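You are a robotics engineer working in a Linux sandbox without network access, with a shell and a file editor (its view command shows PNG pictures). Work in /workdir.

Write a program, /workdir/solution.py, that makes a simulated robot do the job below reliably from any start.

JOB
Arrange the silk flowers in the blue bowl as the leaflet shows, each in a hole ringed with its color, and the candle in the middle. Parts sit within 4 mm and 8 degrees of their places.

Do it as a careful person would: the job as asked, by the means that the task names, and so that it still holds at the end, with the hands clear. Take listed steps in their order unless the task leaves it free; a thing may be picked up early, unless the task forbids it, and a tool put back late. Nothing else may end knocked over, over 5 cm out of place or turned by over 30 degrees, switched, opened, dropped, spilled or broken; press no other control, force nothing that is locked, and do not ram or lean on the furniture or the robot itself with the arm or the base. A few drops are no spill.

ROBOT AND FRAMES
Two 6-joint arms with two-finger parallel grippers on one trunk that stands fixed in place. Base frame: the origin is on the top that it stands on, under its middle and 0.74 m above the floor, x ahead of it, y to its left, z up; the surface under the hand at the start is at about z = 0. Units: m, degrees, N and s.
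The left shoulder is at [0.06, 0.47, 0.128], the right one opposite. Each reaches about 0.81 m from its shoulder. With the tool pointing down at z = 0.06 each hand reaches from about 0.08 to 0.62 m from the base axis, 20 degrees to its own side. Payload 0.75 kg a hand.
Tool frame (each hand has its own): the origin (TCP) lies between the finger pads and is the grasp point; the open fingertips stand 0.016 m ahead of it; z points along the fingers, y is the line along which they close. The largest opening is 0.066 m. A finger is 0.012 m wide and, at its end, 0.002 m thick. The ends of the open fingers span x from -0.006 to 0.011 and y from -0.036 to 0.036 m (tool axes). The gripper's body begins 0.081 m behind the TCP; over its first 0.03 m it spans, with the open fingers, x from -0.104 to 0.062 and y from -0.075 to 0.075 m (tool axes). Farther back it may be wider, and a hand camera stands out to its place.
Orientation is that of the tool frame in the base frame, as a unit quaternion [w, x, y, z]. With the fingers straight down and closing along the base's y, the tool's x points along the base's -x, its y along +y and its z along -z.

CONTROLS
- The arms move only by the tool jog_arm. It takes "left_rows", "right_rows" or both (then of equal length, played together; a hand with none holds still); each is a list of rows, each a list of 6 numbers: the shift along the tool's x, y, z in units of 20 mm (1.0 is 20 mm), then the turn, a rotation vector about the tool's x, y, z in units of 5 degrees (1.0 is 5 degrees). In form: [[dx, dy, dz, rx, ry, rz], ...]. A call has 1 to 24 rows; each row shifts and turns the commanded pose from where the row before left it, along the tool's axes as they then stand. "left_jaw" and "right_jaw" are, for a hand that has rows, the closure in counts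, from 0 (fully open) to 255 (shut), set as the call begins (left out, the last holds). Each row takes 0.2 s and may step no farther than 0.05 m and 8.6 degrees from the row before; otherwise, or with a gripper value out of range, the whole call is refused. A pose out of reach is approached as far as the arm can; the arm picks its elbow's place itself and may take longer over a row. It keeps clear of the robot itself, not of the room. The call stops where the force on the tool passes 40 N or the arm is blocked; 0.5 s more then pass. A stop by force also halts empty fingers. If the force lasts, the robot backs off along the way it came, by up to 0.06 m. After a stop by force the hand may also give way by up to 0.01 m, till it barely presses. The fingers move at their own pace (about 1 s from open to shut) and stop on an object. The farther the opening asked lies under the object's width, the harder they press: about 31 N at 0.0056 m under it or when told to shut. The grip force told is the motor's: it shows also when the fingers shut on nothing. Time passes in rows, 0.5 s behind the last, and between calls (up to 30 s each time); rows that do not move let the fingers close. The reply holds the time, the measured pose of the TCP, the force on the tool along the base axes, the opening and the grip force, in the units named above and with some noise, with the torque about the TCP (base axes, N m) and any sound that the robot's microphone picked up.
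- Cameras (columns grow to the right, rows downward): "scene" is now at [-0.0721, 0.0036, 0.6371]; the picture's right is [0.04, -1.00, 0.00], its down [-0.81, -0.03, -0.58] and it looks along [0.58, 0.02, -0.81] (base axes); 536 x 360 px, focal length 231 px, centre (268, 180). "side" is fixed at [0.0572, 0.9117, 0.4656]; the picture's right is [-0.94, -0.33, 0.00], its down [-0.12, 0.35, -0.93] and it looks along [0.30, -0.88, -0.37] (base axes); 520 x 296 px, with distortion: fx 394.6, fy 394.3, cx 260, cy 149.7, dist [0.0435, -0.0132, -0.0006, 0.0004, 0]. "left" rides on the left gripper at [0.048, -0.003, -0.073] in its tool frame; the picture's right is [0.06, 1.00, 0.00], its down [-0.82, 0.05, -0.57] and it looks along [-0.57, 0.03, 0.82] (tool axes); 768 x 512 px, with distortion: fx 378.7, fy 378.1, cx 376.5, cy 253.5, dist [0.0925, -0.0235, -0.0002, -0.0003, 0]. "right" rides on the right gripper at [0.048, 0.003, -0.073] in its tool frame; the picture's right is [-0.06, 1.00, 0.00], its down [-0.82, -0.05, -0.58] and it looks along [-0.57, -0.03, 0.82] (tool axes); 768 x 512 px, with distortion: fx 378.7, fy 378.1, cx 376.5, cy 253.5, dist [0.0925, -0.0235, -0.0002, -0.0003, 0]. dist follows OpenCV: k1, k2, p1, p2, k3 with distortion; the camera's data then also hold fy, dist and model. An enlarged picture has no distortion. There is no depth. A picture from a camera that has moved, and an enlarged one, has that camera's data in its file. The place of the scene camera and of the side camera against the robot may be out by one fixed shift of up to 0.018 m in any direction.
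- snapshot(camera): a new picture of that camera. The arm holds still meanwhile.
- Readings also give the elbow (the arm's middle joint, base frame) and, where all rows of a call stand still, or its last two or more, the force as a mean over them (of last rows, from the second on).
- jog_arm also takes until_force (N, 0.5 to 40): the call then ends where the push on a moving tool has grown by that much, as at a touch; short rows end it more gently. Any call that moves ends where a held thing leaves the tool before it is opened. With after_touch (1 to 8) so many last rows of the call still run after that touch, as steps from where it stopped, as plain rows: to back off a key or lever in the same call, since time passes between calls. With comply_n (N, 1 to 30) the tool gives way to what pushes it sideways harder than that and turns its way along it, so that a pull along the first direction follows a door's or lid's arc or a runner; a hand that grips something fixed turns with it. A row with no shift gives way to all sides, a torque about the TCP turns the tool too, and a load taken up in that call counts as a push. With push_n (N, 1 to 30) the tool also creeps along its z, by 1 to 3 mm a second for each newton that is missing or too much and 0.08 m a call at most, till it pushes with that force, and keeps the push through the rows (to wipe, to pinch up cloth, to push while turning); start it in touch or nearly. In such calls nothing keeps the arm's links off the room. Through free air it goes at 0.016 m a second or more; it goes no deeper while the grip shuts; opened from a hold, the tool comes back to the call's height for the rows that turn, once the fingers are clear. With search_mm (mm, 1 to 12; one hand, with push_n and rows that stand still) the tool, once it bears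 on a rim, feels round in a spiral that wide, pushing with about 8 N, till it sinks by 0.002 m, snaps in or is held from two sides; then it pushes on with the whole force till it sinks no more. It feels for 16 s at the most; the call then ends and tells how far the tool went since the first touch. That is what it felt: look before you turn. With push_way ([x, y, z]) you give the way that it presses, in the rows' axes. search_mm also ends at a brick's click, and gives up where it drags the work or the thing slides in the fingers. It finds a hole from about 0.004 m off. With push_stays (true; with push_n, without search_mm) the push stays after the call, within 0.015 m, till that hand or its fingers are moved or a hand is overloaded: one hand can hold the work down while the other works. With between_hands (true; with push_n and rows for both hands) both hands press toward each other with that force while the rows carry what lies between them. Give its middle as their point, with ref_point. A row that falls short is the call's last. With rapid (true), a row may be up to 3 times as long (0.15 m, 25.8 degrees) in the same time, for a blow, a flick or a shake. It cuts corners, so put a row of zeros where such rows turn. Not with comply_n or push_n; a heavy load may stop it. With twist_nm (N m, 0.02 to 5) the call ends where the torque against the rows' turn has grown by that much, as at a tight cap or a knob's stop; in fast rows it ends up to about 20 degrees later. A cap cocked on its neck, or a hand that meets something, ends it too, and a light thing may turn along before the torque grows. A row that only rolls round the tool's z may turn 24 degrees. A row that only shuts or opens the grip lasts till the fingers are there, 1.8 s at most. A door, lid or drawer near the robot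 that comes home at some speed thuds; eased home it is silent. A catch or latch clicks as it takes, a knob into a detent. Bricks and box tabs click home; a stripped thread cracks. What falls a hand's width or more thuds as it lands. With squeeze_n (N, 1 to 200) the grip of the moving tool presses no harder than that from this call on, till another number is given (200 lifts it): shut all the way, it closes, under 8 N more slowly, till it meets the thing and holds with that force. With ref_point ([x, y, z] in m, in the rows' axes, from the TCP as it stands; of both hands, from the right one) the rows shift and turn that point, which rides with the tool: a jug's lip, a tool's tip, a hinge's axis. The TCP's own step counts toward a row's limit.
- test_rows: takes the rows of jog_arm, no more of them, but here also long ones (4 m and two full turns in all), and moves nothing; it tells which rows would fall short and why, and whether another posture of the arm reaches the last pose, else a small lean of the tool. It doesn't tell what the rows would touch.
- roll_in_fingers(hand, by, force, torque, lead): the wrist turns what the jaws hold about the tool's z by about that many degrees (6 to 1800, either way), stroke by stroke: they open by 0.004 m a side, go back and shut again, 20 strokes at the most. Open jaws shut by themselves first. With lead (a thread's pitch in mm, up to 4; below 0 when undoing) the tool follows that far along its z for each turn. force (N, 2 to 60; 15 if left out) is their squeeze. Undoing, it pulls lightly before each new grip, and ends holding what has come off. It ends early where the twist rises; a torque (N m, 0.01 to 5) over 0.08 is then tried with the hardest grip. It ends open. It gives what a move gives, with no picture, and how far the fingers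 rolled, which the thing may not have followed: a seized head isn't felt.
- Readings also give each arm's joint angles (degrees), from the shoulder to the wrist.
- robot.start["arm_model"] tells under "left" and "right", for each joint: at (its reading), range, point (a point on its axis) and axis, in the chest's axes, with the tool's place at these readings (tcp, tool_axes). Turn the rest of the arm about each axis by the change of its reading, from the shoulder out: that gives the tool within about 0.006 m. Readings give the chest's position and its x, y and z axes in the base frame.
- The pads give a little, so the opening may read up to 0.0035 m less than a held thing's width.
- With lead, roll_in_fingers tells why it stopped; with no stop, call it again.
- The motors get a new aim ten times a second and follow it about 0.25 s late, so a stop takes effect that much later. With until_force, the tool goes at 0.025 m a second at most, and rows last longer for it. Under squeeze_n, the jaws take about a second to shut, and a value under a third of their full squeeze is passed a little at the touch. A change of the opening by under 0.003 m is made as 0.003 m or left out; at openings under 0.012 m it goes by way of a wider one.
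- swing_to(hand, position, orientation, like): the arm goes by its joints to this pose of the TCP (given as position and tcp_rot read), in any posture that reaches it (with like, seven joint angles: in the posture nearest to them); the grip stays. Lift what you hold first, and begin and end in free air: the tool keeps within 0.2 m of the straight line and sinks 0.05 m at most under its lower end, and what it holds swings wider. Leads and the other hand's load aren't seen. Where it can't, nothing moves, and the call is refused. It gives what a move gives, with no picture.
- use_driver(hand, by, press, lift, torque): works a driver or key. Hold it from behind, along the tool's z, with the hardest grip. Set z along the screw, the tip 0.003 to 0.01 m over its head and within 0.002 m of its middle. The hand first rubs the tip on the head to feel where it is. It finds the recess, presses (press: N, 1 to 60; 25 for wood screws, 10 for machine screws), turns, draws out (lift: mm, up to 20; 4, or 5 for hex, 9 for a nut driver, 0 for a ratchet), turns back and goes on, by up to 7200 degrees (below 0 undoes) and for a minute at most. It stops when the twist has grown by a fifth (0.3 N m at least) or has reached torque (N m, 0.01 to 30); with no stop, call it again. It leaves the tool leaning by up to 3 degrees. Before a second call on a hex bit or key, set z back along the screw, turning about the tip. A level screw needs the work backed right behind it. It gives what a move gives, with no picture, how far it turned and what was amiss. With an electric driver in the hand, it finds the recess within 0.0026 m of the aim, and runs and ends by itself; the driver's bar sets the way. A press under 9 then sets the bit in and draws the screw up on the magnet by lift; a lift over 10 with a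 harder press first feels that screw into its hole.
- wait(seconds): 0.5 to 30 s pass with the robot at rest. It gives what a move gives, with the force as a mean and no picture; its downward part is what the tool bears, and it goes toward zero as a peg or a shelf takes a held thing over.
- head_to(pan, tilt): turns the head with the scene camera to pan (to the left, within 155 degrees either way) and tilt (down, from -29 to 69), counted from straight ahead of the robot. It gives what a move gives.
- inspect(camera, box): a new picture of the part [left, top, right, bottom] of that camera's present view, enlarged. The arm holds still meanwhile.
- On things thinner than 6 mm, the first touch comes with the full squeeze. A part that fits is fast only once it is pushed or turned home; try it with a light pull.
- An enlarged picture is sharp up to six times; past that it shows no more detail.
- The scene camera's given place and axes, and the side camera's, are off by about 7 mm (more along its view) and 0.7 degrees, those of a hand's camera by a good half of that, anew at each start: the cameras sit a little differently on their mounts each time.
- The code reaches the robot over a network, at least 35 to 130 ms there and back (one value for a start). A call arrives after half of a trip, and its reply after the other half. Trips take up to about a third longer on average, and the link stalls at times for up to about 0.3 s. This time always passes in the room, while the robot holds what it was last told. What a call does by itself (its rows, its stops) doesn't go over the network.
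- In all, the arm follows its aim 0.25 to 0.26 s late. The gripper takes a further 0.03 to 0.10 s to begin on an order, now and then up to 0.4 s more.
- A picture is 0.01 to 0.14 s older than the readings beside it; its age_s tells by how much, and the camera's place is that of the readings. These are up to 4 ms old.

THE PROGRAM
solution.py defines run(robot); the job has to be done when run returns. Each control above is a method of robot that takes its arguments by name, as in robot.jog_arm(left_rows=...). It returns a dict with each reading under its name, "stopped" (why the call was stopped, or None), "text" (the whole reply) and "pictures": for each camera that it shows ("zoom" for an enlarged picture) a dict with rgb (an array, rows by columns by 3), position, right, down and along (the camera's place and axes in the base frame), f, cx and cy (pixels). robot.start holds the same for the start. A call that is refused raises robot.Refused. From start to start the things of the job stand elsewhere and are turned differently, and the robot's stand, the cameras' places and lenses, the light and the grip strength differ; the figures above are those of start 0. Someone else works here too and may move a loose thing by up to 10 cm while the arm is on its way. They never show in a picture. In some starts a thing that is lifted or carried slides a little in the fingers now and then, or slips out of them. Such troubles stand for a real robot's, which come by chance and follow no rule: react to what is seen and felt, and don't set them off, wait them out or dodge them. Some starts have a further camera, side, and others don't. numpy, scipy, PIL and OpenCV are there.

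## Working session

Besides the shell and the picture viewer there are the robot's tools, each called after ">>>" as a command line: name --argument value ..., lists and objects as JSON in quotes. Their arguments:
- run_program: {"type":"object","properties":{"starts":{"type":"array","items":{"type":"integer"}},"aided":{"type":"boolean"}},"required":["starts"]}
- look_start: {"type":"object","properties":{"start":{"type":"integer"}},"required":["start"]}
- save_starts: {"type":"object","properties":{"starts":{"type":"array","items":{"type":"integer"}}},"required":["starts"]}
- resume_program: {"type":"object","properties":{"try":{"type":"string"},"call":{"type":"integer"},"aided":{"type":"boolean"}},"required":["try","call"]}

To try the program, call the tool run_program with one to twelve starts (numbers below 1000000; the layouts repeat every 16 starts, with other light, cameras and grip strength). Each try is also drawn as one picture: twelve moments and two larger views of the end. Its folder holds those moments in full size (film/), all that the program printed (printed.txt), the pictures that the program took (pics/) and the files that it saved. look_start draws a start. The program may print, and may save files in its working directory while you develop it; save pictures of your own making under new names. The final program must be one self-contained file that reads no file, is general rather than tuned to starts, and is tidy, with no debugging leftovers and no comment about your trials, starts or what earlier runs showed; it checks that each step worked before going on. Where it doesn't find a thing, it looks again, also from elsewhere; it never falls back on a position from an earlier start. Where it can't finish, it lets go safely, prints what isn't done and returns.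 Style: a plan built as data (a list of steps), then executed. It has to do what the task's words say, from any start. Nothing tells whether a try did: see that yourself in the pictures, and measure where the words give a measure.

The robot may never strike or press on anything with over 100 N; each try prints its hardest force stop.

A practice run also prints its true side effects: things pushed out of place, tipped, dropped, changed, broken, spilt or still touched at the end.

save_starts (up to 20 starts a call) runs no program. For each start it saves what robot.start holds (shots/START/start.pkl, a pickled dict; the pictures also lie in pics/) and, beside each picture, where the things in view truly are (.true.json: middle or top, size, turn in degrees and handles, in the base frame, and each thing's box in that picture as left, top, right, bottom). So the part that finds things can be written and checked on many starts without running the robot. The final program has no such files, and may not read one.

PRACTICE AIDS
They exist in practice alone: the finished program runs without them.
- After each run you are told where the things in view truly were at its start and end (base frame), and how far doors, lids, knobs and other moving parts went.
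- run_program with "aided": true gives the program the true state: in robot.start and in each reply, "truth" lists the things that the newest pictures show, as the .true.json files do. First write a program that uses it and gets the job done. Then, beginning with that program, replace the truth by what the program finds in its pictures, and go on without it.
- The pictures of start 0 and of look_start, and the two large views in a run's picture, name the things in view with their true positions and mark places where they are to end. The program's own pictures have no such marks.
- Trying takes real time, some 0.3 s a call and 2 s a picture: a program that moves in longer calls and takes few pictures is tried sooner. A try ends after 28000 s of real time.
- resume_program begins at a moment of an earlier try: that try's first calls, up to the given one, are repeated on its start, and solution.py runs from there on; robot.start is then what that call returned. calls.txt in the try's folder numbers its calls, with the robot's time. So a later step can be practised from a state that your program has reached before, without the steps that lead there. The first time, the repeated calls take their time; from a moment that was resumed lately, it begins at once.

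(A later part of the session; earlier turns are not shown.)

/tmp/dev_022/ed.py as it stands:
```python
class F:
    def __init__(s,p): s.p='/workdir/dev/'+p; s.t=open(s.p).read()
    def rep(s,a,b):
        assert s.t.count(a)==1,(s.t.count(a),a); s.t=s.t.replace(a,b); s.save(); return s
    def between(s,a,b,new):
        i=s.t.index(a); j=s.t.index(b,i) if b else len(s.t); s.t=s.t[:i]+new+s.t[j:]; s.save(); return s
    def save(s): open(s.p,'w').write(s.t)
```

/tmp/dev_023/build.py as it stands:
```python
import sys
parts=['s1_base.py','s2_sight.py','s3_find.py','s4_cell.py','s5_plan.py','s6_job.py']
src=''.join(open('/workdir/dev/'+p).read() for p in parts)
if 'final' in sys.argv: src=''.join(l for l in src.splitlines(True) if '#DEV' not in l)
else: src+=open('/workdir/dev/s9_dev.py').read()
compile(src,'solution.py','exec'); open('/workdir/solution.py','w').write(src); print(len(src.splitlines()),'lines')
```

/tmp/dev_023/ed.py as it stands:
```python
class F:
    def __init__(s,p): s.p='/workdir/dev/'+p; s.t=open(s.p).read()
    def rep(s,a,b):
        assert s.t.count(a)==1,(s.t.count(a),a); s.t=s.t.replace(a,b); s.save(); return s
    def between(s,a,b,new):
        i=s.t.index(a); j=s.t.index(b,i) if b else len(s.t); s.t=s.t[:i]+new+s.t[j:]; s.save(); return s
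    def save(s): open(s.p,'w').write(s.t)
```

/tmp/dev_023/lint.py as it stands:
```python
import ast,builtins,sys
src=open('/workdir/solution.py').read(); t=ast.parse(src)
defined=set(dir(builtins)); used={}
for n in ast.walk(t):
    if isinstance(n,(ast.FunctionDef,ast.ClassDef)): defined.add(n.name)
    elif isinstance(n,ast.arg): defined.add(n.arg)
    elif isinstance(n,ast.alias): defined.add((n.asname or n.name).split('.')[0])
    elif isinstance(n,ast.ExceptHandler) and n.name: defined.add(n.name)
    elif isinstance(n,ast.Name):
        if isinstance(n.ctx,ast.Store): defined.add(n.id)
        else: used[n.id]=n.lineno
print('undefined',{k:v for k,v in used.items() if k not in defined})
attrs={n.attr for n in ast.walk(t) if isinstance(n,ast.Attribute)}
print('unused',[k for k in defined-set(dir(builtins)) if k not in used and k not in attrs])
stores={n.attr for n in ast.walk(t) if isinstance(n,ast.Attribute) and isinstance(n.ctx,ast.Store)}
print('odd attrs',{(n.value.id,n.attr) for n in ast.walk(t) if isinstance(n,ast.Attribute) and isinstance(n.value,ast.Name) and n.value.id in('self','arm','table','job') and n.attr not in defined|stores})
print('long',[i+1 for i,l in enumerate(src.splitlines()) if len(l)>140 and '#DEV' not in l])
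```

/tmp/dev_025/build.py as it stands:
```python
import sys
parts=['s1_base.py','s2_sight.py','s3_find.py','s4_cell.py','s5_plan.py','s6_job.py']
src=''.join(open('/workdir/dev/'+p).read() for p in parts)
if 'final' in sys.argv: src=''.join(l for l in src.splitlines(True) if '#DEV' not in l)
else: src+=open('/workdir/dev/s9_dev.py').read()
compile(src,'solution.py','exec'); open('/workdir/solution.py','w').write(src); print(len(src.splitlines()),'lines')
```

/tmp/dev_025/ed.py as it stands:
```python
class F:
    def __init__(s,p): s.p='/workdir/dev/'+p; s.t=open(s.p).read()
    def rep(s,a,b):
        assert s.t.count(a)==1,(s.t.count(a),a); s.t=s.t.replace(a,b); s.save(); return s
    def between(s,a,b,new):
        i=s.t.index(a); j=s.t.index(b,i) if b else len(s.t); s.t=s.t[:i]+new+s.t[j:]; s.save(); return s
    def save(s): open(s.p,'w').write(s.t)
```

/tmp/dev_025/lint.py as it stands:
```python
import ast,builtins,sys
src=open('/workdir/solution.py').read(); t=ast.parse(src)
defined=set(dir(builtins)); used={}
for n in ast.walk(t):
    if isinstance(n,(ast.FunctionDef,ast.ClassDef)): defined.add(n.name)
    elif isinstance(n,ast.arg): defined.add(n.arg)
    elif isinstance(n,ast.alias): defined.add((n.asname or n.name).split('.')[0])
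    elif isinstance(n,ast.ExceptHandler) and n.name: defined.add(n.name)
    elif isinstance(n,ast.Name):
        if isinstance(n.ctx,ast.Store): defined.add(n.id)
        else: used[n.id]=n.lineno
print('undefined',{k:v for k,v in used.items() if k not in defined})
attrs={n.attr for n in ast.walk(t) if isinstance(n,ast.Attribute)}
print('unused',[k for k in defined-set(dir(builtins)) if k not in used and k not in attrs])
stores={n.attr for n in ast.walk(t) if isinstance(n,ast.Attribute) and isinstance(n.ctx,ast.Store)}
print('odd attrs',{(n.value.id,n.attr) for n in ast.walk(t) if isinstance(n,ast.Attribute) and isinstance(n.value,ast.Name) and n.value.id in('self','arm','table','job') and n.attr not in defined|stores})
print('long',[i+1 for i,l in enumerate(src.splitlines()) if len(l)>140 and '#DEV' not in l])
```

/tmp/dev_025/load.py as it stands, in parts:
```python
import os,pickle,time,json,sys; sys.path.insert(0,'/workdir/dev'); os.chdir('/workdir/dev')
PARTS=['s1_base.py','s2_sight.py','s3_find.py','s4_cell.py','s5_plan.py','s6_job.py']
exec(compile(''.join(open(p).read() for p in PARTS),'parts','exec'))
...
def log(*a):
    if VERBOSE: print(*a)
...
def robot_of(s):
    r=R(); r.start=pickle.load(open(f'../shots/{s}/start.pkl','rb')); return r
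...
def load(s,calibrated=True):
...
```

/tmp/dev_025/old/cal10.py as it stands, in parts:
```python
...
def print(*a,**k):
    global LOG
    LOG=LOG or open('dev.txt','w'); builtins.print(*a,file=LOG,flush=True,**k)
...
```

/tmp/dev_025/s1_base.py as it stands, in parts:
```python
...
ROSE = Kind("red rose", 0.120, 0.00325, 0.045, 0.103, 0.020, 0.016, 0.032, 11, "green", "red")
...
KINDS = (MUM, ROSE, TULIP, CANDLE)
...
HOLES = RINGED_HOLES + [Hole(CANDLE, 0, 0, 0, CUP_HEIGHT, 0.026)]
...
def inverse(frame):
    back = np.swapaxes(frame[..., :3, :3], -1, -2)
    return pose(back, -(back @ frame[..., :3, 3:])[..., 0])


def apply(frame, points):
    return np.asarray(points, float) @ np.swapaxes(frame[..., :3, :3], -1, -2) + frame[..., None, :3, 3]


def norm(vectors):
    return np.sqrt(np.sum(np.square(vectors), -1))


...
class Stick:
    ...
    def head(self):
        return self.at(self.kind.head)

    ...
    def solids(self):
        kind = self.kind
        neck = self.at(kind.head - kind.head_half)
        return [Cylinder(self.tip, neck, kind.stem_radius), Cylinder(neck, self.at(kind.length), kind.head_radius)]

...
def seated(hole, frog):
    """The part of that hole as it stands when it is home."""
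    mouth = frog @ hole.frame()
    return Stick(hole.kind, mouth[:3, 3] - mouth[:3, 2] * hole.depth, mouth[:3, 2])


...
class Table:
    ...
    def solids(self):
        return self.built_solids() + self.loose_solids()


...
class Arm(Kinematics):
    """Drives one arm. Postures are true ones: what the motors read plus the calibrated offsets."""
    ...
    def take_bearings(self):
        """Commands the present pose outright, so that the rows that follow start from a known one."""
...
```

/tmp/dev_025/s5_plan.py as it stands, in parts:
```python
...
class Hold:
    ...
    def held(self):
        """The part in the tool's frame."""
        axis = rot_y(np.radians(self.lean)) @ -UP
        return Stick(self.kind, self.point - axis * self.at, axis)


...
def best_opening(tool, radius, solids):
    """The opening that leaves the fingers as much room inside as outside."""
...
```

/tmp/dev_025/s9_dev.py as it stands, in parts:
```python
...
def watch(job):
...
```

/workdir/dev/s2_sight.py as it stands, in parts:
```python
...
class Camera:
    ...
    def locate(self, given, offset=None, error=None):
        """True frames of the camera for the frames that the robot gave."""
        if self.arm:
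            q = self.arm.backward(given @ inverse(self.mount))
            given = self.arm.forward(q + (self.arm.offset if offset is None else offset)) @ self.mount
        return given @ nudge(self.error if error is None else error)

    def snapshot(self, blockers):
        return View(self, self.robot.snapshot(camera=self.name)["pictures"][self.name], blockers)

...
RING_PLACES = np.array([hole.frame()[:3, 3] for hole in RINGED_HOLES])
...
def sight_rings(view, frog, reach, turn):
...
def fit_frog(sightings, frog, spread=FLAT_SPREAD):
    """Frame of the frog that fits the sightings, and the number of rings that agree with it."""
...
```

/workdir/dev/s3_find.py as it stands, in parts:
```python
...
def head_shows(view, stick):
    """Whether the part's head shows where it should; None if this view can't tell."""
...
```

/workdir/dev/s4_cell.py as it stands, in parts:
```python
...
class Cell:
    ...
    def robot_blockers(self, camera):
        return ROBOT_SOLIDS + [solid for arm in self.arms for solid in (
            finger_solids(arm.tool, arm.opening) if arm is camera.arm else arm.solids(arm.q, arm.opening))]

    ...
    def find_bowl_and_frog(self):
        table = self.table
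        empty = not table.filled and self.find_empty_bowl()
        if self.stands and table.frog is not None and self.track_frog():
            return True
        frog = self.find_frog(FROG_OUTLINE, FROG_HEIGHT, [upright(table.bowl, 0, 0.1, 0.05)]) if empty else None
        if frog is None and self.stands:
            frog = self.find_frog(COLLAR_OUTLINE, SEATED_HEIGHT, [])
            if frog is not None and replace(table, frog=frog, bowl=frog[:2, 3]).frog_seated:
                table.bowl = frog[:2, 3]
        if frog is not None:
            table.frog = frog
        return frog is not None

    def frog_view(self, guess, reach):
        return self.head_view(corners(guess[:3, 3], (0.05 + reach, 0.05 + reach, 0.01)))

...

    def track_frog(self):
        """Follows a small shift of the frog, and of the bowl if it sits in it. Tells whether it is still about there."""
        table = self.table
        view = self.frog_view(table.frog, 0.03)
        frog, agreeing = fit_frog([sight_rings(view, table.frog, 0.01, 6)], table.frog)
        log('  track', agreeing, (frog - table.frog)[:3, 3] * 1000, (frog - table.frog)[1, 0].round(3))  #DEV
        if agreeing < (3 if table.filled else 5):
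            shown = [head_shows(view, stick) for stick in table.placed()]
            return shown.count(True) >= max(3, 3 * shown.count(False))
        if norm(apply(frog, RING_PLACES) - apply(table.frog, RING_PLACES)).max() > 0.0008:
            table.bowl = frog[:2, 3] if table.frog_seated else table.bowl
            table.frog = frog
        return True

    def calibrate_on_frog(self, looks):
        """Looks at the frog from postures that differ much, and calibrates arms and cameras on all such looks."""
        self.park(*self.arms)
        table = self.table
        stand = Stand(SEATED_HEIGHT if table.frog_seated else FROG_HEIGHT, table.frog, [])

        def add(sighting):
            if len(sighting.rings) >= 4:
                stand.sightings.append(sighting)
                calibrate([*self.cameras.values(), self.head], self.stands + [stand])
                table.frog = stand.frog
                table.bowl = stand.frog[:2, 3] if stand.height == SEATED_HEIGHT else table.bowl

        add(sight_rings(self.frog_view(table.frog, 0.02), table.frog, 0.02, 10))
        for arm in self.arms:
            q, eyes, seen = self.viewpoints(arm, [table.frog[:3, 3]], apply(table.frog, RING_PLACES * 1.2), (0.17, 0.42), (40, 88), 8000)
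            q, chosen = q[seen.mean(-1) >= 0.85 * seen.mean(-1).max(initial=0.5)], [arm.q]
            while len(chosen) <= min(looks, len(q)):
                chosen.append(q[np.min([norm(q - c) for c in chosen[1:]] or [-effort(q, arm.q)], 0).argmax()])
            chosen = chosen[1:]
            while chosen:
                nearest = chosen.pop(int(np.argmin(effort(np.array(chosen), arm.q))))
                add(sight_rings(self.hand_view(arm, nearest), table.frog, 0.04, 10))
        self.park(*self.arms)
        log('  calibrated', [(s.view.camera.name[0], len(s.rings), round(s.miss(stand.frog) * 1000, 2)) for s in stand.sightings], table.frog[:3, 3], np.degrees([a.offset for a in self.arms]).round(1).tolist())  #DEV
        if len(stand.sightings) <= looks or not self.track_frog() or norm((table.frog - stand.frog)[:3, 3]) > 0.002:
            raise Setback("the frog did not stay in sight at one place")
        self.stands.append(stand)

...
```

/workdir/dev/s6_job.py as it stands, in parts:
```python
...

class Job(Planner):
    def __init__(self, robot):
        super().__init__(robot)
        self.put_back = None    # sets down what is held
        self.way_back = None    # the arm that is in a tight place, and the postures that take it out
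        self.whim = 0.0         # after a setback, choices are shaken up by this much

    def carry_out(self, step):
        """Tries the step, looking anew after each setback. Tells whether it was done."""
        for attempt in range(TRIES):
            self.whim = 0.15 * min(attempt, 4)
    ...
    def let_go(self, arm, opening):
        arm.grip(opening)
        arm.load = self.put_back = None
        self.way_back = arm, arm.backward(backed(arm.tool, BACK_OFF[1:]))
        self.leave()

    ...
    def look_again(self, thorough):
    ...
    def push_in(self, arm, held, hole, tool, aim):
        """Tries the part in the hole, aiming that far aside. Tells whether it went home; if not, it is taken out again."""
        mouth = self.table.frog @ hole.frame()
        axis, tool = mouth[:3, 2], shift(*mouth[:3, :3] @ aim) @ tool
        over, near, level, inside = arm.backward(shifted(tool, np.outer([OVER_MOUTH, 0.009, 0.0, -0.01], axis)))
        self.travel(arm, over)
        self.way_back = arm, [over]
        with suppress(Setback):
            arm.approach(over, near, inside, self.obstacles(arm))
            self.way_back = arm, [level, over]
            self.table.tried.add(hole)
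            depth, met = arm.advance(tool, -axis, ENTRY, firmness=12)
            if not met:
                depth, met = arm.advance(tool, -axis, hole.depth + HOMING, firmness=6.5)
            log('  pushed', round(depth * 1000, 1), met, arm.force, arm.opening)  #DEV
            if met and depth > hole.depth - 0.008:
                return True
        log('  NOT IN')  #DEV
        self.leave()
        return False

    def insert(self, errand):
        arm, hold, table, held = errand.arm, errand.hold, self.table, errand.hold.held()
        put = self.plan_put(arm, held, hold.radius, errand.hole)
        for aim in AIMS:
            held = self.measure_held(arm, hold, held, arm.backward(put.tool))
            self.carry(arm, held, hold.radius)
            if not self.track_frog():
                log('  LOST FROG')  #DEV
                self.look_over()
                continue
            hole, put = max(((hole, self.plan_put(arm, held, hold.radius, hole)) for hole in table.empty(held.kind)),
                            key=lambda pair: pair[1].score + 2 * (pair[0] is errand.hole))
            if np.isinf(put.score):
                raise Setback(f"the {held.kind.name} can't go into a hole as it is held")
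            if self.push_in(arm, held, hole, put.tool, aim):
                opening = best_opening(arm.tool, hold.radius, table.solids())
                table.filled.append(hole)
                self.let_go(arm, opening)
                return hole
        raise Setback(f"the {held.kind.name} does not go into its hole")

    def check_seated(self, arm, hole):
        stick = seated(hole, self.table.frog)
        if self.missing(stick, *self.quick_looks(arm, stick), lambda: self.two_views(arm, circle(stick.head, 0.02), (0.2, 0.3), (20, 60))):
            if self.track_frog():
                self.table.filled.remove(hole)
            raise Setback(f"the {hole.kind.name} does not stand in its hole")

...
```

```bash
cd /workdir/dev; cat > /tmp/e.py <<'EOF'
from ed import F
F('s4_cell.py').between('    def track_frog(self):','    def calibrate_on_frog(','''    def track_frog(self):
        """Follows a turn or a small shift of the frog, with the bowl if it sits in it. Tells whether it is still about there."""
        table = self.table
        view = self.frog_view(table.frog, 0.03)

        def heads_show(frog):
            shown = [head_shows(view, seated(hole, frog)) for hole in table.filled]
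            return shown.count(True) >= max(3, 3 * shown.count(False))

        for turn in (6, 50):
            frog, agreeing = fit_frog([sight_rings(view, table.frog, 0.01, turn)], table.frog)
            log('  track', agreeing, (frog - table.frog)[:3, 3] * 1000, (inverse(table.frog) @ frog)[1, 0].round(3), turn)  #DEV
            if agreeing >= 5 or agreeing >= 3 and heads_show(frog):
                if norm(apply(frog, RING_PLACES) - apply(table.frog, RING_PLACES)).max() > 0.0008:
                    table.bowl = frog[:2, 3] if table.frog_seated else table.bowl
                    table.frog = frog
                return True
        return heads_show(table.frog)

''')
F('s6_job.py').rep('''        """Tries the part in the hole, aiming that far aside. Tells whether it went home; if not, it is taken out again."""
''','''        """Tries the part in the hole, aiming that far aside.

        Tells whether the hand is done with it, because it is home or has left the fingers; else it is taken out again.
        """
''').rep('''                return True
        log('  NOT IN')  #DEV
''','''                return True
        log('  NOT IN', arm.opening)  #DEV
        if arm.opening < held.kind.grip_width / 2:
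            return True
''')
EOF
PYTHONPATH=. python /tmp/e.py
cat > mkresume2.py <<'EOF'
# usage: mkresume2.py START DUMPRUN TABLECALL SNIPPETFILE  -> solution.py for resume_program
exec(open('/workdir/dev/load.py').read())
import base64,subprocess
start,run,call,snippet=sys.argv[1:5]
r0=robot_of(start)
f=open(f'../runs/{run}/dumps.pkl','rb'); raws=[]
while True:
    try: raws.append(pickle.load(f))
    except EOFError: break
raw=[r for r in raws if r['tag']=='survey' and r['call']<=int(call)][-1]
arms=[Arm(r0,n) for n in ('left','right')]; S=dict(table=[r for r in raws if r['call']<=int(call)][-1]['table'],cams={},offsets=[o for o,q in raw['arms']])
for a,o in zip(arms,S['offsets']): a.offset=o
for c in [Camera(r0,a.name,a) for a in arms]+[Camera(r0,'scene')]:
    v=[v for v in raw['views'] if v[1]==c.name][0]
    e=inverse(c.locate(v[4]))@v[3]
    S['cams'][c.name]=dict(mount=c.mount,half_field=c.half_field,table_tone=c.table_tone,error=np.r_[e[:3,3],Rotation.from_matrix(e[:3,:3]).as_rotvec()])
subprocess.run(['python','build.py'])
open('../solution.py','a').write(f'''
import base64
S=pickle.loads(base64.b64decode({base64.b64encode(pickle.dumps(S))!r}))
def real(x):
    if isinstance(x,list): return [real(v) for v in x]
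    if isinstance(x,tuple) and x and isinstance(x[0],str):
        if x[0]=='#kind': return KINDS[x[1]]
        if x[0]=='#hole': return HOLES[x[1]]
        o=object.__new__(globals()[x[1]]); o.__dict__.update({{k:real(v) for k,v in x[2].items()}}); return o
    return x
def cam_init(self,robot,name,arm=None): self.robot,self.name,self.arm=robot,name,arm; self.__dict__.update(S['cams'][name])
Camera.__init__=cam_init
def run(robot):
    job=Job(robot); watch(job)
    job.table=table=real(S['table']); table.tried=set(table.tried)
    for a,o in zip(job.arms,S['offsets']): a.offset=o
    job.stands=[None]
    job.overview=job.head.snapshot(job.robot_blockers(job.head))
'''+''.join('    '+l for l in open(snippet)))
EOF
cat > /tmp/snip.py <<'EOF'
arm=job.arms[1]; hole=[h for h in HOLES if h.kind is ROSE and h.bearing==180][0]
arm.astray=False
table.tried.add(hole)
opening=best_opening(arm.tool, ROSE.head_radius, table.solids())
table.filled.append(hole)
job.let_go(arm, opening)
job.check_seated(arm, hole)
print(job.track_frog(), table.frog)
EOF
ls ../shots | head -30 | tr '\n' ' '
```

```text
0 1 10 1000 1001 1002 1003 1004 1005 1006 1007 1008 1009 1010 1011 1012 1013 1014 1015 1016 1017 1018 1019 1020 1021 1022 1023 1024 1025 1026 
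```

>>> save_starts --starts '[144]'

```text
shots/144: start.pkl, pics/000_scene.true.json, pics/000_right.true.json, pics/000_left.true.json, pics/000_side.true.json
```

```bash
cd /workdir/dev; python mkresume2.py 144 037_start144 329 /tmp/snip.py
```

```text
2246 lines
```

>>> resume_program --try "037_start144" --call 344

```text
start 144: the program ran to its end; ended at 644 s after 5 calls; force stops 0; side effects: none; picture: runs/040_start144/film.png
truly, at the start (base frame, m): footed bowl middle [0.421, 0.144, 0.036], turned -83.0 degrees; flower frog middle [0.254, 0.382, 0.027], turned -116.0 degrees; white silk chrysanthemum middle [0.331, -0.287, 0.016], turned -130.0 degrees; red silk rose middle [0.256, -0.058, 0.013], turned -177.0 degrees; white silk chrysanthemum middle [0.519, 0.317, 0.016], turned -89.0 degrees; red silk rose middle [0.125, 0.104, 0.013], turned -104.0 degrees; white silk chrysanthemum middle [0.424, 0.289, 0.016], turned -112.0 degrees; red silk rose middle [0.504, -0.25, 0.013], turned 39.0 degrees; yellow silk tulip middle [0.521, -0.104, 0.011], turned -178.0 degrees; yellow silk tulip middle [0.418, -0.296, 0.011], turned 93.0 degrees; yellow silk tulip middle [0.234, -0.248, 0.011], turned -156.0 degrees; taper candle middle [0.434, 0.517, 0.102], turned -83.0 degrees; stem holder middle [0.31, -0.13, 0.018], turned -90.0 degrees; stem holder middle [0.42, -0.13, 0.018], turned -90.0 degrees; centerpiece leaflet middle [0.673, 0.18, 0.133], turned -87.0 degrees; stem holder middle [0.442, 0.45, 0.018], turned -83.0 degrees
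truly, at the end (base frame, m): footed bowl middle [0.422, 0.145, 0.036], turned -82.0 degrees; flower frog middle [0.421, 0.146, 0.074], turned -2.0 degrees; white silk chrysanthemum middle [0.388, 0.095, 0.105], turned 64.0 degrees; red silk rose middle [0.256, -0.058, 0.013], turned -177.0 degrees; white silk chrysanthemum middle [0.481, 0.144, 0.105], turned -50.0 degrees; red silk rose middle [0.361, 0.146, 0.106], turned -50.0 degrees; white silk chrysanthemum middle [0.392, 0.199, 0.105], turned 42.0 degrees; red silk rose middle [0.449, 0.094, 0.106], turned 55.0 degrees; yellow silk tulip middle [0.521, -0.104, 0.011], turned -178.0 degrees; yellow silk tulip middle [0.418, -0.296, 0.011], turned 93.0 degrees; yellow silk tulip middle [0.234, -0.248, 0.011], turned -156.0 degrees; taper candle middle [0.434, 0.517, 0.102], turned -83.0 degrees; stem holder middle [0.42, -0.13, 0.018], turned -90.0 degrees; stem holder middle [0.31, -0.13, 0.018], turned -90.0 degrees; centerpiece leaflet middle [0.673, 0.18, 0.133], turned -87.0 degrees
True [[-0.4869 -0.8734  0.0017  0.4246]
 [ 0.8734 -0.4869 -0.0009  0.1497]
 [ 0.0016  0.0011  1.      0.0743]
 [ 0.      0.      0.      1.    ]]
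```

```bash
cd /workdir/dev; cat > /tmp/e.py <<'EOF'
from ed import F
F('s6_job.py').rep('''                opening = best_opening(arm.tool, hold.radius, table.solids())
                table.filled.append(hole)
''','''                radius = held.kind.stem_radius if slipped(arm, held) else hold.radius
                opening = best_opening(arm.tool, radius, table.solids())
                table.filled.append(hole)
''').rep('''        if arm.opening < held.kind.grip_width / 2:
''','''        if slipped(arm, held):
''').rep('''

class Job(Planner):''','''

def slipped(arm, held):
    """Whether the part's head is no longer between the fingers."""
    return arm.opening < held.kind.grip_width / 2


class Job(Planner):''')
EOF
PYTHONPATH=. python /tmp/e.py
cat > /tmp/snip.py <<'EOF'
arm=job.arms[1]; hole=[h for h in HOLES if h.kind is ROSE and h.bearing==180][0]
arm.astray=False
table.tried.add(hole)
opening=best_opening(arm.tool, ROSE.stem_radius, table.solids())
table.filled.append(hole)
job.let_go(arm, opening)
job.check_seated(arm, hole)
print(opening, job.track_frog(), table.frog)
EOF
python mkresume2.py 144 037_start144 329 /tmp/snip.py
```

```text
2252 lines
```

>>> resume_program --try "037_start144" --call 344

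```text
start 144: the program ran to its end; ended at 644 s after 5 calls; force stops 0; side effects: none; picture: runs/041_start144/film.png
truly, at the start (base frame, m): footed bowl middle [0.421, 0.144, 0.036], turned -83.0 degrees; flower frog middle [0.254, 0.382, 0.027], turned -116.0 degrees; white silk chrysanthemum middle [0.331, -0.287, 0.016], turned -130.0 degrees; red silk rose middle [0.256, -0.058, 0.013], turned -177.0 degrees; white silk chrysanthemum middle [0.519, 0.317, 0.016], turned -89.0 degrees; red silk rose middle [0.125, 0.104, 0.013], turned -104.0 degrees; white silk chrysanthemum middle [0.424, 0.289, 0.016], turned -112.0 degrees; red silk rose middle [0.504, -0.25, 0.013], turned 39.0 degrees; yellow silk tulip middle [0.521, -0.104, 0.011], turned -178.0 degrees; yellow silk tulip middle [0.418, -0.296, 0.011], turned 93.0 degrees; yellow silk tulip middle [0.234, -0.248, 0.011], turned -156.0 degrees; taper candle middle [0.434, 0.517, 0.102], turned -83.0 degrees; stem holder middle [0.31, -0.13, 0.018], turned -90.0 degrees; stem holder middle [0.42, -0.13, 0.018], turned -90.0 degrees; centerpiece leaflet middle [0.673, 0.18, 0.133], turned -87.0 degrees; stem holder middle [0.442, 0.45, 0.018], turned -83.0 degrees
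truly, at the end (base frame, m): footed bowl middle [0.422, 0.145, 0.036], turned -82.0 degrees; flower frog middle [0.423, 0.145, 0.074], turned 1.0 degrees; white silk chrysanthemum middle [0.393, 0.093, 0.105], turned 87.0 degrees; red silk rose middle [0.256, -0.058, 0.013], turned -177.0 degrees; white silk chrysanthemum middle [0.483, 0.146, 0.105], turned -51.0 degrees; red silk rose middle [0.363, 0.143, 0.106], turned -46.0 degrees; white silk chrysanthemum middle [0.392, 0.197, 0.105], turned 44.0 degrees; red silk rose middle [0.457, 0.094, 0.105], turned -26.0 degrees; yellow silk tulip middle [0.521, -0.104, 0.011], turned -178.0 degrees; yellow silk tulip middle [0.418, -0.296, 0.011], turned 93.0 degrees; yellow silk tulip middle [0.234, -0.248, 0.011], turned -156.0 degrees; taper candle middle [0.434, 0.517, 0.102], turned -83.0 degrees; stem holder middle [0.42, -0.13, 0.018], turned -90.0 degrees; stem holder middle [0.31, -0.13, 0.018], turned -90.0 degrees; centerpiece leaflet middle [0.673, 0.18, 0.133], turned -87.0 degrees
0.0265 True [[-0.528  -0.8492  0.0019  0.4267]
 [ 0.8492 -0.528  -0.0009  0.1492]
 [ 0.0018  0.0012  1.      0.0742]
 [ 0.      0.      0.      1.    ]]
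```

```bash
cd /workdir/dev; cat > /tmp/snip.py <<'EOF'
for a in job.arms: a.take_bearings()
table.tried.add([h for h in HOLES if h.kind is ROSE and h.bearing==180][0])
job.look_again(False)
for s in PLAN[8:]:
    print(s.name, job.carry_out(s))
EOF
python mkresume2.py 144 037_start144 329 /tmp/snip.py
```

```text
2252 lines
```

>>> resume_program --try "037_start144" --call 355

```text
start 144: the program ran to its end; ended at 1249 s after 310 calls; force stops 0; side effects: none; picture: runs/042_start144/film.png
truly, at the start (base frame, m): footed bowl middle [0.421, 0.144, 0.036], turned -83.0 degrees; flower frog middle [0.254, 0.382, 0.027], turned -116.0 degrees; white silk chrysanthemum middle [0.331, -0.287, 0.016], turned -130.0 degrees; red silk rose middle [0.256, -0.058, 0.013], turned -177.0 degrees; white silk chrysanthemum middle [0.519, 0.317, 0.016], turned -89.0 degrees; red silk rose middle [0.125, 0.104, 0.013], turned -104.0 degrees; white silk chrysanthemum middle [0.424, 0.289, 0.016], turned -112.0 degrees; red silk rose middle [0.504, -0.25, 0.013], turned 39.0 degrees; yellow silk tulip middle [0.521, -0.104, 0.011], turned -178.0 degrees; yellow silk tulip middle [0.418, -0.296, 0.011], turned 93.0 degrees; yellow silk tulip middle [0.234, -0.248, 0.011], turned -156.0 degrees; taper candle middle [0.434, 0.517, 0.102], turned -83.0 degrees; stem holder middle [0.31, -0.13, 0.018], turned -90.0 degrees; stem holder middle [0.42, -0.13, 0.018], turned -90.0 degrees; centerpiece leaflet middle [0.673, 0.18, 0.133], turned -87.0 degrees; stem holder middle [0.442, 0.45, 0.018], turned -83.0 degrees
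truly, at the end (base frame, m): footed bowl middle [0.422, 0.145, 0.036], turned -82.0 degrees; flower frog middle [0.422, 0.146, 0.074], turned 1.0 degrees; white silk chrysanthemum middle [0.392, 0.094, 0.105], turned 86.0 degrees; red silk rose middle [0.45, 0.198, 0.106], turned -158.0 degrees; white silk chrysanthemum middle [0.482, 0.146, 0.105], turned -52.0 degrees; red silk rose middle [0.362, 0.144, 0.106], turned -47.0 degrees; white silk chrysanthemum middle [0.391, 0.198, 0.105], turned 44.0 degrees; red silk rose middle [0.455, 0.094, 0.105], turned -27.0 degrees; yellow silk tulip middle [0.421, 0.103, 0.138], turned 135.0 degrees; yellow silk tulip middle [0.384, 0.166, 0.138], turned 134.0 degrees; yellow silk tulip middle [0.458, 0.169, 0.138], turned -15.0 degrees; taper candle middle [0.422, 0.146, 0.172], turned -104.0 degrees; stem holder middle [0.441, 0.449, 0.018], turned -82.0 degrees
set red rose 2 True
set red rose 3 True
set yellow tulip 1 True
set yellow tulip 2 True
set yellow tulip 3 True
set the candle True
check the centerpiece and take the hands away True
```

```bash
cd /workdir; grep -E "track|review|SETBACK|STEP|NOT IN" runs/042_start144/dev.txt | head -30; grep -o "flower frog middle[^;]*;" runs/037_start144/*.txt | head
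```

```text
[8|9|676s]   track 2 [ 2.6086  1.8225 -0.0087] 0.247 6
[8|9|676s]   track 3 [ 2.6011  1.8042 -0.024 ] 0.248 50
[13|15|685s]   review red rose 180 [True, True, True] False
[13|15|685s]   review white chrysanthemum 240 [True, True, True] True
[13|15|685s]   review white chrysanthemum 120 [True, True, True] True
[13|15|685s]   review white chrysanthemum 0 [True, True, True] True
[13|15|685s]   review red rose 60 [True, True, True] True
[39|47|730s] STEP set red rose 2 0
[39|47|730s] STEP set red rose 3 0
[91|102|841s]   track 4 [0.0811 0.0003 0.0118] -0.001 6
[108|119|865s] STEP set yellow tulip 1 0
[130|144|913s]   track 3 [-1.1575  0.1657 -0.0033] 0.017 6
[147|162|939s] STEP set yellow tulip 2 0
[170|188|986s]   track 3 [-0.0201  0.0195 -0.0011] -0.0 6
[186|204|1012s] STEP set yellow tulip 3 0
[240|261|1123s]   track 2 [ 0.0256  0.0059 -0.0055] -0.001 6
[240|261|1123s]   track 2 [ 0.0256  0.0059 -0.0055] -0.001 50
[257|278|1151s] STEP set the candle 0
[281|306|1196s]   track 2 [-0.0164  0.0366  0.0022] -0.0 6
[281|306|1196s]   track 2 [-0.0164  0.0366  0.0022] -0.0 50
[300|326|1230s] STEP check the centerpiece and take the hands away 0
[304|331|1238s]   track 2 [0.0151 0.0392 0.0027] -0.0 6
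[304|331|1238s]   track 2 [0.0151 0.0392 0.0027] -0.0 50
[309|337|1244s]   review yellow tulip 30 [True, True, True] True
[309|337|1244s]   review red rose 300 [None, True, True] True
[309|337|1244s]   review red rose 180 [True, None, None] True
[309|337|1244s]   review white chrysanthemum 240 [True, None, True] True
[309|337|1244s]   review white chrysanthemum 120 [True, True, None] True
[309|337|1244s]   review yellow tulip 150 [True, True, True] True
[309|337|1244s]   review candle 0 [True, True, True] True
```

```bash
cd /workdir; cat runs/041_start144/dev.txt | cut -c1-200; grep -c . runs/042_start144/dev.txt; grep -E "SETBACK|NOT IN" runs/042_start144/dev.txt
```

```text
[4|4|643s]     shows right red rose 0.43 1.0 96.0
[5|6|643s]   track 2 [ 2.6682  1.4279 -0.0071] 0.269 6
[5|6|643s]   track 3 [ 2.6939  1.4171 -0.0256] 0.268 50
[5|6|643s]     shows scene white chrysanthemum 1.0 1.0 34.0
[5|6|643s]     shows scene white chrysanthemum 0.0 0.0 74.0
[5|6|643s]     shows scene white chrysanthemum 0.99 1.0 48.0
[5|6|643s]     shows scene red rose 1.0 1.0 21.0
[5|6|643s]     shows scene red rose 0.62 0.375 60.0
399
```

```bash
cd /workdir/dev; cat s3_find.py; python build.py final; python lint.py; cp ../solution.py /tmp/final_043.py; rm -rf /tmp/dev_043; mkdir /tmp/dev_043; cp s*.py /tmp/dev_043/
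```

```text
# ---------------------------------------------------------------- finding things in the pictures

def contrast(view, colour, inside, outside, either=False):
    """Evidence for edges of a coloured thing, and the most that it could be in this view.

    Each edge has some points that should show the colour and some that should not (or either of which should not).
    """
    values, seen = view.colour(colour, np.stack(np.broadcast_arrays(*inside, *outside)))
    clear = 1 - (np.min if either else np.max)(values[len(inside):], 0)
    return np.sum(seen.all(0) * (values[:len(inside)].mean(0) - 0.35) * clear, -1), 0.65 * seen.all(0).sum(-1)


def climb(score, spread, rounds=12, count=140):
    """The small change, of about that spread, with the best score (cross-entropy search)."""
    best, scatter = np.zeros(len(spread)), np.diag(spread)
    for _ in range(rounds):
        trials = best + RNG.normal(size=(count, len(spread))) @ scatter.T
        trials[0] = best
        elite = trials[np.argsort(score(trials))[-count // 8:]]
        scatter = np.linalg.cholesky(0.7 * (elite - best).T @ (elite - best) / len(elite) + 0.2 * scatter @ scatter.T)
        best = elite.mean(0)
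    return best


@dataclass
class Outline:
    """Edge of a thing that stands on the table: points on it, and the ways out of the thing from there."""
    colour: str
    edge: np.ndarray
    outward: np.ndarray
    solid_below: bool = True

    def evidence(self, views, frames, margin):
        inside, outside = (apply(frames, self.edge + self.outward * m) for m in (-margin, margin))
        outside = [outside, outside * (1, 1, 0)] if self.solid_below else [outside]
        return np.sum([contrast(view, self.colour, [inside], outside, either=True) for view in views], 0)

    def refine(self, views, frame):
        """The frame that fits best near the given one, and how well it fits (0 to 1)."""
        def frames(x):
            return frame @ pose(rot_z(x[..., 2]), x * (1, 1, 0))

        def score(x):
            return sum(self.evidence(views, frames(x), m)[0] for m in (0.003, 0.007)) - 0.1 * norm(x / spread) ** 2

        spread = np.array([0.006, 0.006, 0.05])
        frame = frames(climb(score, spread, 8))
        found, most = self.evidence(views, frame, 0.007)
        return frame, found / max(most, 0.4 * len(self.edge))

    def search(self, view, turns, taken=()):
        """The best fit on the whole table, away from the solids that are taken."""
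        x, y = grid(*[np.arange(low, high, 0.008) for low, high in zip(TABLE_LOW, TABLE_HIGH)])
        places = np.stack([x, y, 0 * x], -1)
        middles = places + UP * self.edge[:, 2].min()
        places = places[(view.colour(self.colour, middles + 0.005 * UP)[0] > 0.3) & (gaps(middles, taken) > 0.025)]
        if not len(places):
            return pose(), 0.0
        frames = pose(rot_z(np.radians(turns))[:, None], places).reshape(-1, 4, 4)
        scores = np.concatenate([self.evidence([view], part, 0.011)[0] for part in np.array_split(frames, len(turns))])
        return self.refine([view], frames[scores.argmax()])


def round_outline(colour, radius, height, solid_below):
    outward = direction(np.arange(24) * np.pi / 12)
    return Outline(colour, outward * radius + UP * height, outward, solid_below)


def holder_outline(length):
    sides = [((x * length, y * HOLDER_WIDTH / 2), (0, y)) for x in np.linspace(-0.45, 0.45, round(length / 0.02)) for y in (-1, 1)]
    ends = [((x * length / 2, y), (x, 0)) for y in np.linspace(-0.018, 0.018, 5) for x in (-1, 1)]
    return Outline("pine", *[np.c_[part, np.full(len(part), z)] for part, z in zip(zip(*sides + ends), (HOLDER_HEIGHT, 0))])


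def leaflet_outline():
    lower = [((0, y * LEAFLET_WIDTH, 0), (0, 0, -1)) for y in np.linspace(-0.47, 0.47, 20)]
    sides = [((0, y * LEAFLET_WIDTH / 2, z), (0, y, 0)) for z in np.linspace(0.01, 0.08, 5) for y in (-1, 1)]
    return Outline("paper", *[np.array(part) @ rot_y(LEAFLET_LEAN).T for part in zip(*lower + sides)], False)


BOWL_OUTLINE = round_outline("blue", 0.063, BOWL_HEIGHT, False)
COLLAR_OUTLINE = round_outline("green", 0.078, BOWL_HEIGHT, False)
FROG_OUTLINE = round_outline("green", FROG_RADIUS, FROG_HEIGHT, True)
HOLDER_OUTLINES = {length: holder_outline(length) for length in HOLDER_LENGTHS}
LEAFLET_OUTLINE = leaflet_outline()
RECESS_RADIUS = 0.0563    # where the dark wall of the bowl's recess meets its light chamfer


def light_steps(views, light, dark):
    """Evidence that the first points are lighter than the second, summed over the views."""
    total = 0
    for view in views:
        values, seen = view.colour("light", np.stack([light, dark]))
        total = total + seen.all(0) * np.clip((values[0] - values[1]) / 0.3, -0.5, 1)
    return total


def holder_holes(holder):
    """Where the holes are, in the holder's frame."""
    xs = np.arange(HOLDER_PITCH / 2 - holder.half[0], holder.half[0], HOLDER_PITCH)
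    return np.outer(xs, (1, 0, 0)) + UP * HOLDER_HEIGHT / 2


def refine_holder(views, holder):
    """The holder as its light top and the dark holes in it fit the views best."""
    outline, holes = HOLDER_OUTLINES[2 * holder.half[0]], holder_holes(holder)
    inward = np.tile(-circle(0, 1), (len(holes), 1))
    edge = np.vstack([outline.edge - UP * HOLDER_HEIGHT / 2, np.repeat(holes, 8, 0) - 0.004 * inward])
    outward, spread = np.vstack([outline.outward, inward]), np.array([0.005, 0.005, 0.002, 0.03])

    def frames(x):
        return levelled(holder.frame, HOLDER_HEIGHT / 2) @ pose(rot_z(x[..., 3]), x[..., :3])

    def score(x):
        steps = [light_steps(views, *[apply(frames(x), edge + outward * m) for m in (-margin, margin)]) for margin in (0.0015, 0.004)]
        return np.sum(steps, (0, -1)) - 0.5 * norm(x / spread) ** 2

    rough = np.stack(grid(*[np.linspace(-0.012, 0.012, 9)] * 2, [0], np.linspace(-0.06, 0.06, 5)), -1)
    best = rough[score(rough).argmax()]
    return Box(frames(best + climb(lambda x: score(best + x), spread / 2, 8)), 2 * holder.half)


def find_holders(view, taken, known):
    """The holders that show clearly, then the known ones that still show in part, then any others that show faintly."""
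    holders, faint = [], []
    while True:
        fits = [(*outline.search(view, np.arange(0, 180, 7.5), taken + holders + faint), length)
                for length, outline in HOLDER_OUTLINES.items()]
        frame, fit, length = max(fits, key=lambda f: f[1] * f[2] ** 0.3)
        if fit < 0.55:
            break
        (holders if fit > 0.65 else faint).append(Box(frame @ shift(z=HOLDER_HEIGHT / 2), (length, HOLDER_WIDTH, HOLDER_HEIGHT)))
    known = [old for old in known if HOLDER_OUTLINES[2 * old.half[0]].refine([view], levelled(old.frame, 0))[1] > 0.3]
    for holder in known + faint:
        if gaps(holder.middle, holders) > 0.02:
            holders.append(holder)
    return holders


def fit_recess(views, bowl):
    """Middle of the edge of the bowl's recess, and how clearly the edge shows (0 to 1)."""
    outward, middle = direction(np.arange(60) * np.pi / 30), np.r_[bowl, BOWL_HEIGHT]

    def score(x, margin):
        points = (middle + x)[..., None, None, :] + outward[:, None] * (RECESS_RADIUS + np.array([[-margin], [margin]]))
        lights = np.array([view.sample(view.tones[2], points)[0] for view in views])
        return np.clip((lights[..., 1] - lights[..., 0]) / 0.3, -0.5, 1).mean((0, -1))

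    rough = np.stack(grid(*[np.arange(-0.014, 0.015, 0.002)] * 2, (-0.006, -0.003, 0, 0.003, 0.006)), -1)
    middle = middle + rough[score(rough, 0.0017).argmax()]
    middle = middle + climb(lambda x: score(x, 0.0007) + score(x, 0.0014), (0.001, 0.001, 0.002))
    return middle, score(np.zeros(3), 0.0014)


def stick_evidence(views, kind, tips, axes):
    """Evidence for parts of that kind at those places: [stem, lower end, head] by [found, most]."""
    stations = np.linspace(0.005, kind.bare, 20)[:, None]
    radius = np.interp(stations, (0, kind.length), (kind.stem_radius, min(kind.stem_radius, kind.head_radius)))
    margin = np.tile([[0.0014], [0.003]], (10, 1))
    ring_x, ring_y = direction(np.arange(16) * np.pi / 8).T[:2, :, None]
    tips, axes, total = tips[..., None, :], axes[..., None, :], 0
    for view in views:
        sight = unit(tips + axes * kind.head / 2 - view.eye)
        across = unit(np.cross(axes, sight))
        along = np.cross(sight, across)
        sine = np.sum(axes * along, -1, keepdims=True)
        cosine = np.sqrt(np.maximum(1 - sine ** 2, 0))
        stem = [[tips + axes * stations + across * side * (radius + m) for side in (-1, 1)] for m in (-margin, margin)]
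        end = tips + across * np.linspace(-0.4, 0.4, 6)[:, None] * kind.stem_radius - along * 0.8 * kind.stem_radius * cosine
        if kind is CANDLE:
            head = [[tips + axes * (kind.length + m) + across * ring_x[:6] * 0.001] for m in (-0.008, 0.004)]
        else:
            rim = across * ring_x * kind.head_radius + along * ring_y * np.hypot(kind.head_half * sine, kind.head_radius * cosine)
            head = [[tips + axes * kind.head + rim * scale] for scale in (0.7, 1.3)]
        total = total + np.array([contrast(view, kind.stem_colour, *stem),
                                  contrast(view, kind.stem_colour, [end + along * margin[:6]], [end - along * margin[:6]]),
                                  contrast(view, kind.head_colour, *head)])
    return total


def resting_score(kind, tips, axes):
    """Favours a part that lies on the table over one that is propped up, and bars one that goes through it."""
    low_end, high_end = tips[..., 2] - kind.stem_radius, tips[..., 2] + axes[..., 2] * kind.head - kind.head_radius
    sunk = np.maximum(-0.006 - np.minimum(low_end, high_end), 0)
    return sum(2.5 / (1 + (end / 0.006) ** 2) for end in (low_end, high_end)) - 2000 * sunk


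def grounded(stick):
    """The part with the ends that seem to hover just over the table brought most of the way down."""
    kind, ends = stick.kind, np.array([stick.tip, stick.head])
    over = ends[:, 2] - kind.stem_radius - (0, kind.head * np.sin(np.radians(kind.lying_slope)) - 0.001)
    if over[1] > 0.013:
        return stick
    ends[:, 2] -= 0.75 * over * (over > 0) * (over < 0.013)
    axis = unit(ends[1] - ends[0])
    return replace(stick, tip=ends[1] - axis * kind.head, axis=axis)


def refine_stick(views, stick, prior=resting_score, spread=0.004):
    """The part as it fits the views best, near where it is thought to be."""
    kind, frame = stick.kind, stick.frame()

    def place(x):
        tips = stick.tip + x[..., :3] @ frame[:3, :3].T
        return tips, unit(stick.head + x[..., [3, 4, 2]] @ frame[:3, :3].T - tips)

    def score(x):
        return stick_evidence(views, kind, *place(x))[:, 0].sum(0) + prior(kind, *place(x))

    best = climb(score, np.full(5, spread))
    found, most = stick_evidence(views, kind, *place(best)).T
    return Stick(kind, *place(best), score(best), found / np.maximum(most, (8, 2, 4)))


def fit_held(views, held, at, pad):
    """The part that was gripped at that length by the pad. It may since have swung and slid in the fingers."""
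    def in_fingers(_, tips, axes):
        offset = tips + axes * at - pad
        slide = np.sum(offset * axes, -1)
        return -norm((offset - axes * slide[..., None]) / (0.006, 0.0015, 0.006)) ** 2 - np.log1p((slide / 0.005) ** 2)

    def likeliest(tips, axes):
        best = np.argmax(stick_evidence(views, held.kind, tips, axes)[:, 0].sum(0) + in_fingers(None, tips, axes))
        return Stick(held.kind, tips[best], axes[best])

    swing, tilt, x, z = grid(np.radians(np.arange(-60, 61, 1.5)), np.radians(np.arange(-9, 10, 1.5)), *[(-0.005, 0, 0.005)] * 2)
    axes = unit((rot_y(swing) @ (held.axis + np.outer(tilt, (0, 1, 0)))[..., None])[..., 0])
    swung = likeliest(pad + np.stack([x, 0 * x, z], -1) - axes * at, axes)
    tips = swung.at(np.arange(-0.03, 0.03, 0.001))
    return refine_stick(views, likeliest(tips, swung.axis + 0 * tips), in_fingers, 0.003)


def head_shows(view, stick):
    """Whether the part's head shows where it should; None if this view can't tell."""
    kind = stick.kind
    points = stick.at(np.linspace(0.07, 0.17, 8)) if kind is CANDLE else corners(stick.head, 0.35 * kind.head_radius)
    values, seen = view.colour(kind.head_colour, points + unit(view.eye - points) * 0.032)
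    log('    shows', view.camera.name, kind.name, values.mean().round(2), seen.mean(), angle_between(view.eye - stick.head, stick.axis).round())  #DEV
    if seen.mean() < 0.7:
        return None
    if values[seen].mean() > (0.4 if kind is CANDLE else 0.3):
        return True
    into_dark_cup = kind is TULIP and angle_between(view.eye - stick.head, stick.axis) < 40
    return None if into_dark_cup else False


def views_of(views, points, share=0.3):
    return [view for view in views if view.colour("green", np.asarray(points))[1].mean() >= share]


def head_spots(views, kind, solids, low, high):
    """Points at which the views agree on a spot of the head's colour, the clearest first."""
    levels = np.r_[kind.head_radius, np.arange(0.034, 0.06 if kind is CANDLE else 0.17, 0.012)]
    points = np.stack(np.meshgrid(*[np.arange(a, b, 0.007) for a, b in zip(low, high)], levels, indexing="ij"), -1)
    votes = 0.1 * (levels == levels[0]) - 2 * points[..., 2]
    for view in views:
        values, seen = view.colour(kind.head_colour, points, 0.4 * kind.head_radius)
        votes += seen * (values - 0.15)
    peaks = (votes == maximum_filter(votes, 5)) & (votes > 0.2)
    spots = points[peaks][np.argsort(-votes[peaks])]
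    return spots[gaps(spots, solids) > 0.003]


def sticks_through(views, kind, spot):
    """The likeliest one or two places of a part whose head (of the candle: any piece) is at the spot."""
    bearing, rise, at = grid(np.radians(np.arange(0, 360, 4)), np.radians(np.r_[kind.lying_slope, np.arange(-86, 91, 8)]),
                             np.linspace(0.01, 0.18, 12) if kind is CANDLE else [kind.head])
    axes = direction(bearing, rise)
    tips = spot - axes * at[:, None]
    keep = (tips[:, 2] > -0.008) & (tips[:, 2] + axes[:, 2] * kind.head > -0.004)
    tips, axes = tips[keep], axes[keep]
    points = tips[:, None] + axes[:, None] * np.linspace(0.004, kind.length if kind is CANDLE else kind.head - 0.03, 10)[:, None]
    scores = 0.3 * resting_score(kind, tips, axes).clip(0)
    for view in views:
        values, seen = view.colour(kind.stem_colour, points, 0.003)
        scores += np.sum(seen * (np.minimum(values, 0.4) - 0.12), -1)
    first = scores.argmax()
    second = np.where(angle_between(axes, axes[first]) > 25, scores, -np.inf).argmax()
    return [Stick(kind, tips[n], axes[n]) for n in (first, second) if n == first or scores[n] > 0.6 * scores[first]]


def standing_guess(views, kind, holders):
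    """The likeliest place of a part that stands in one of the holders."""
    tips = np.vstack([apply(h.frame, np.stack(grid(np.arange(-h.half[0], h.half[0], 0.003), (-0.006, 0, 0.006), (0,)), -1))
                      for h in holders]) * (1, 1, 0) + 0.007 * UP
    return Stick(kind, tips[stick_evidence(views, kind, tips, UP + 0 * tips)[:, 0].sum(0).argmax()], UP)


def standing_score(kind, tips, axes):
    """Favours a part that stands upright in a holder."""
    return 5 - 0.05 * angle_between(axes, UP) ** 2 - ((tips[..., 2] - 0.007) / 0.003) ** 2


def supported(stick, solids):
    """Whether the part touches something, and has something not far under its heavy end."""
    balls = stick.balls()
    free = np.minimum(balls[:, 2], gaps(balls[:, :3], solids)) - balls[:, 3]
    return free.min() < 0.012 and free[-5:].min() < 0.025


def convincing(stick, standing):
    """Whether the part fits the pictures well enough. A head that shows clearly makes up for a hidden stem."""
    stem, _, head = stick.fit
    if stick.kind is CANDLE:
        return head > 0.2 and stem > (0.2 if standing else 0.6)
    if standing:
        return head > 0.85 and stick.score > 12
    return (head > 0.2 and stem > 0.28 and stick.score > 22) or (head > 0.8 and stick.score > 30)


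def distinct(sticks):
    """The parts, the surest first, without those that only repeat a surer one."""
    kept = []
    for stick in sorted(sticks, key=lambda s: -s.score):
        if all(norm(stick.head - other.head) > 0.025 and norm(stick.tip - other.tip) > 0.008 for other in kept):
            kept.append(stick)
    return kept


def find_sticks(views, kind, table, count, hints, low=TABLE_LOW, high=TABLE_HIGH):
    """Up to so many loose parts of that kind between the corners low and high, the surest first."""
    solids, found = table.built_solids() + ROBOT_SOLIDS, []

    def consider(guess, standing=False):
        near = views_of(views, guess.at(np.linspace(0, kind.length, 10)), 0.1)
        if not near:
            return
        stick = refine_stick(near, guess, standing_score if standing else resting_score)
        if (convincing(stick, standing) and (standing or supported(stick, solids))
                and all(norm(stick.head - other.head) > 0.028 for other in table.placed())):
            found.append(stick)

    if not count:
        return []
    if table.holders:
        consider(standing_guess(views, kind, table.holders), standing=True)
    for hint in hints:
        if hint.kind is kind:
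            consider(hint, standing=angle_between(hint.axis, UP) < 15)
    if not (found and kind is CANDLE):
        guessed = len(found)
        for rank, spot in enumerate(head_spots(views, kind, solids, low, high)[:20]):
            if rank >= count + 5 and len(distinct(found)) >= count:
                break
            if all(norm(spot - other.head) > 0.02 for other in found[guessed:]):
                for guess in sticks_through(views, kind, spot):
                    consider(guess)
    return distinct(found)[:count]
2154 lines
undefined {}
unused ['run', '_']
odd attrs set()
long []
```

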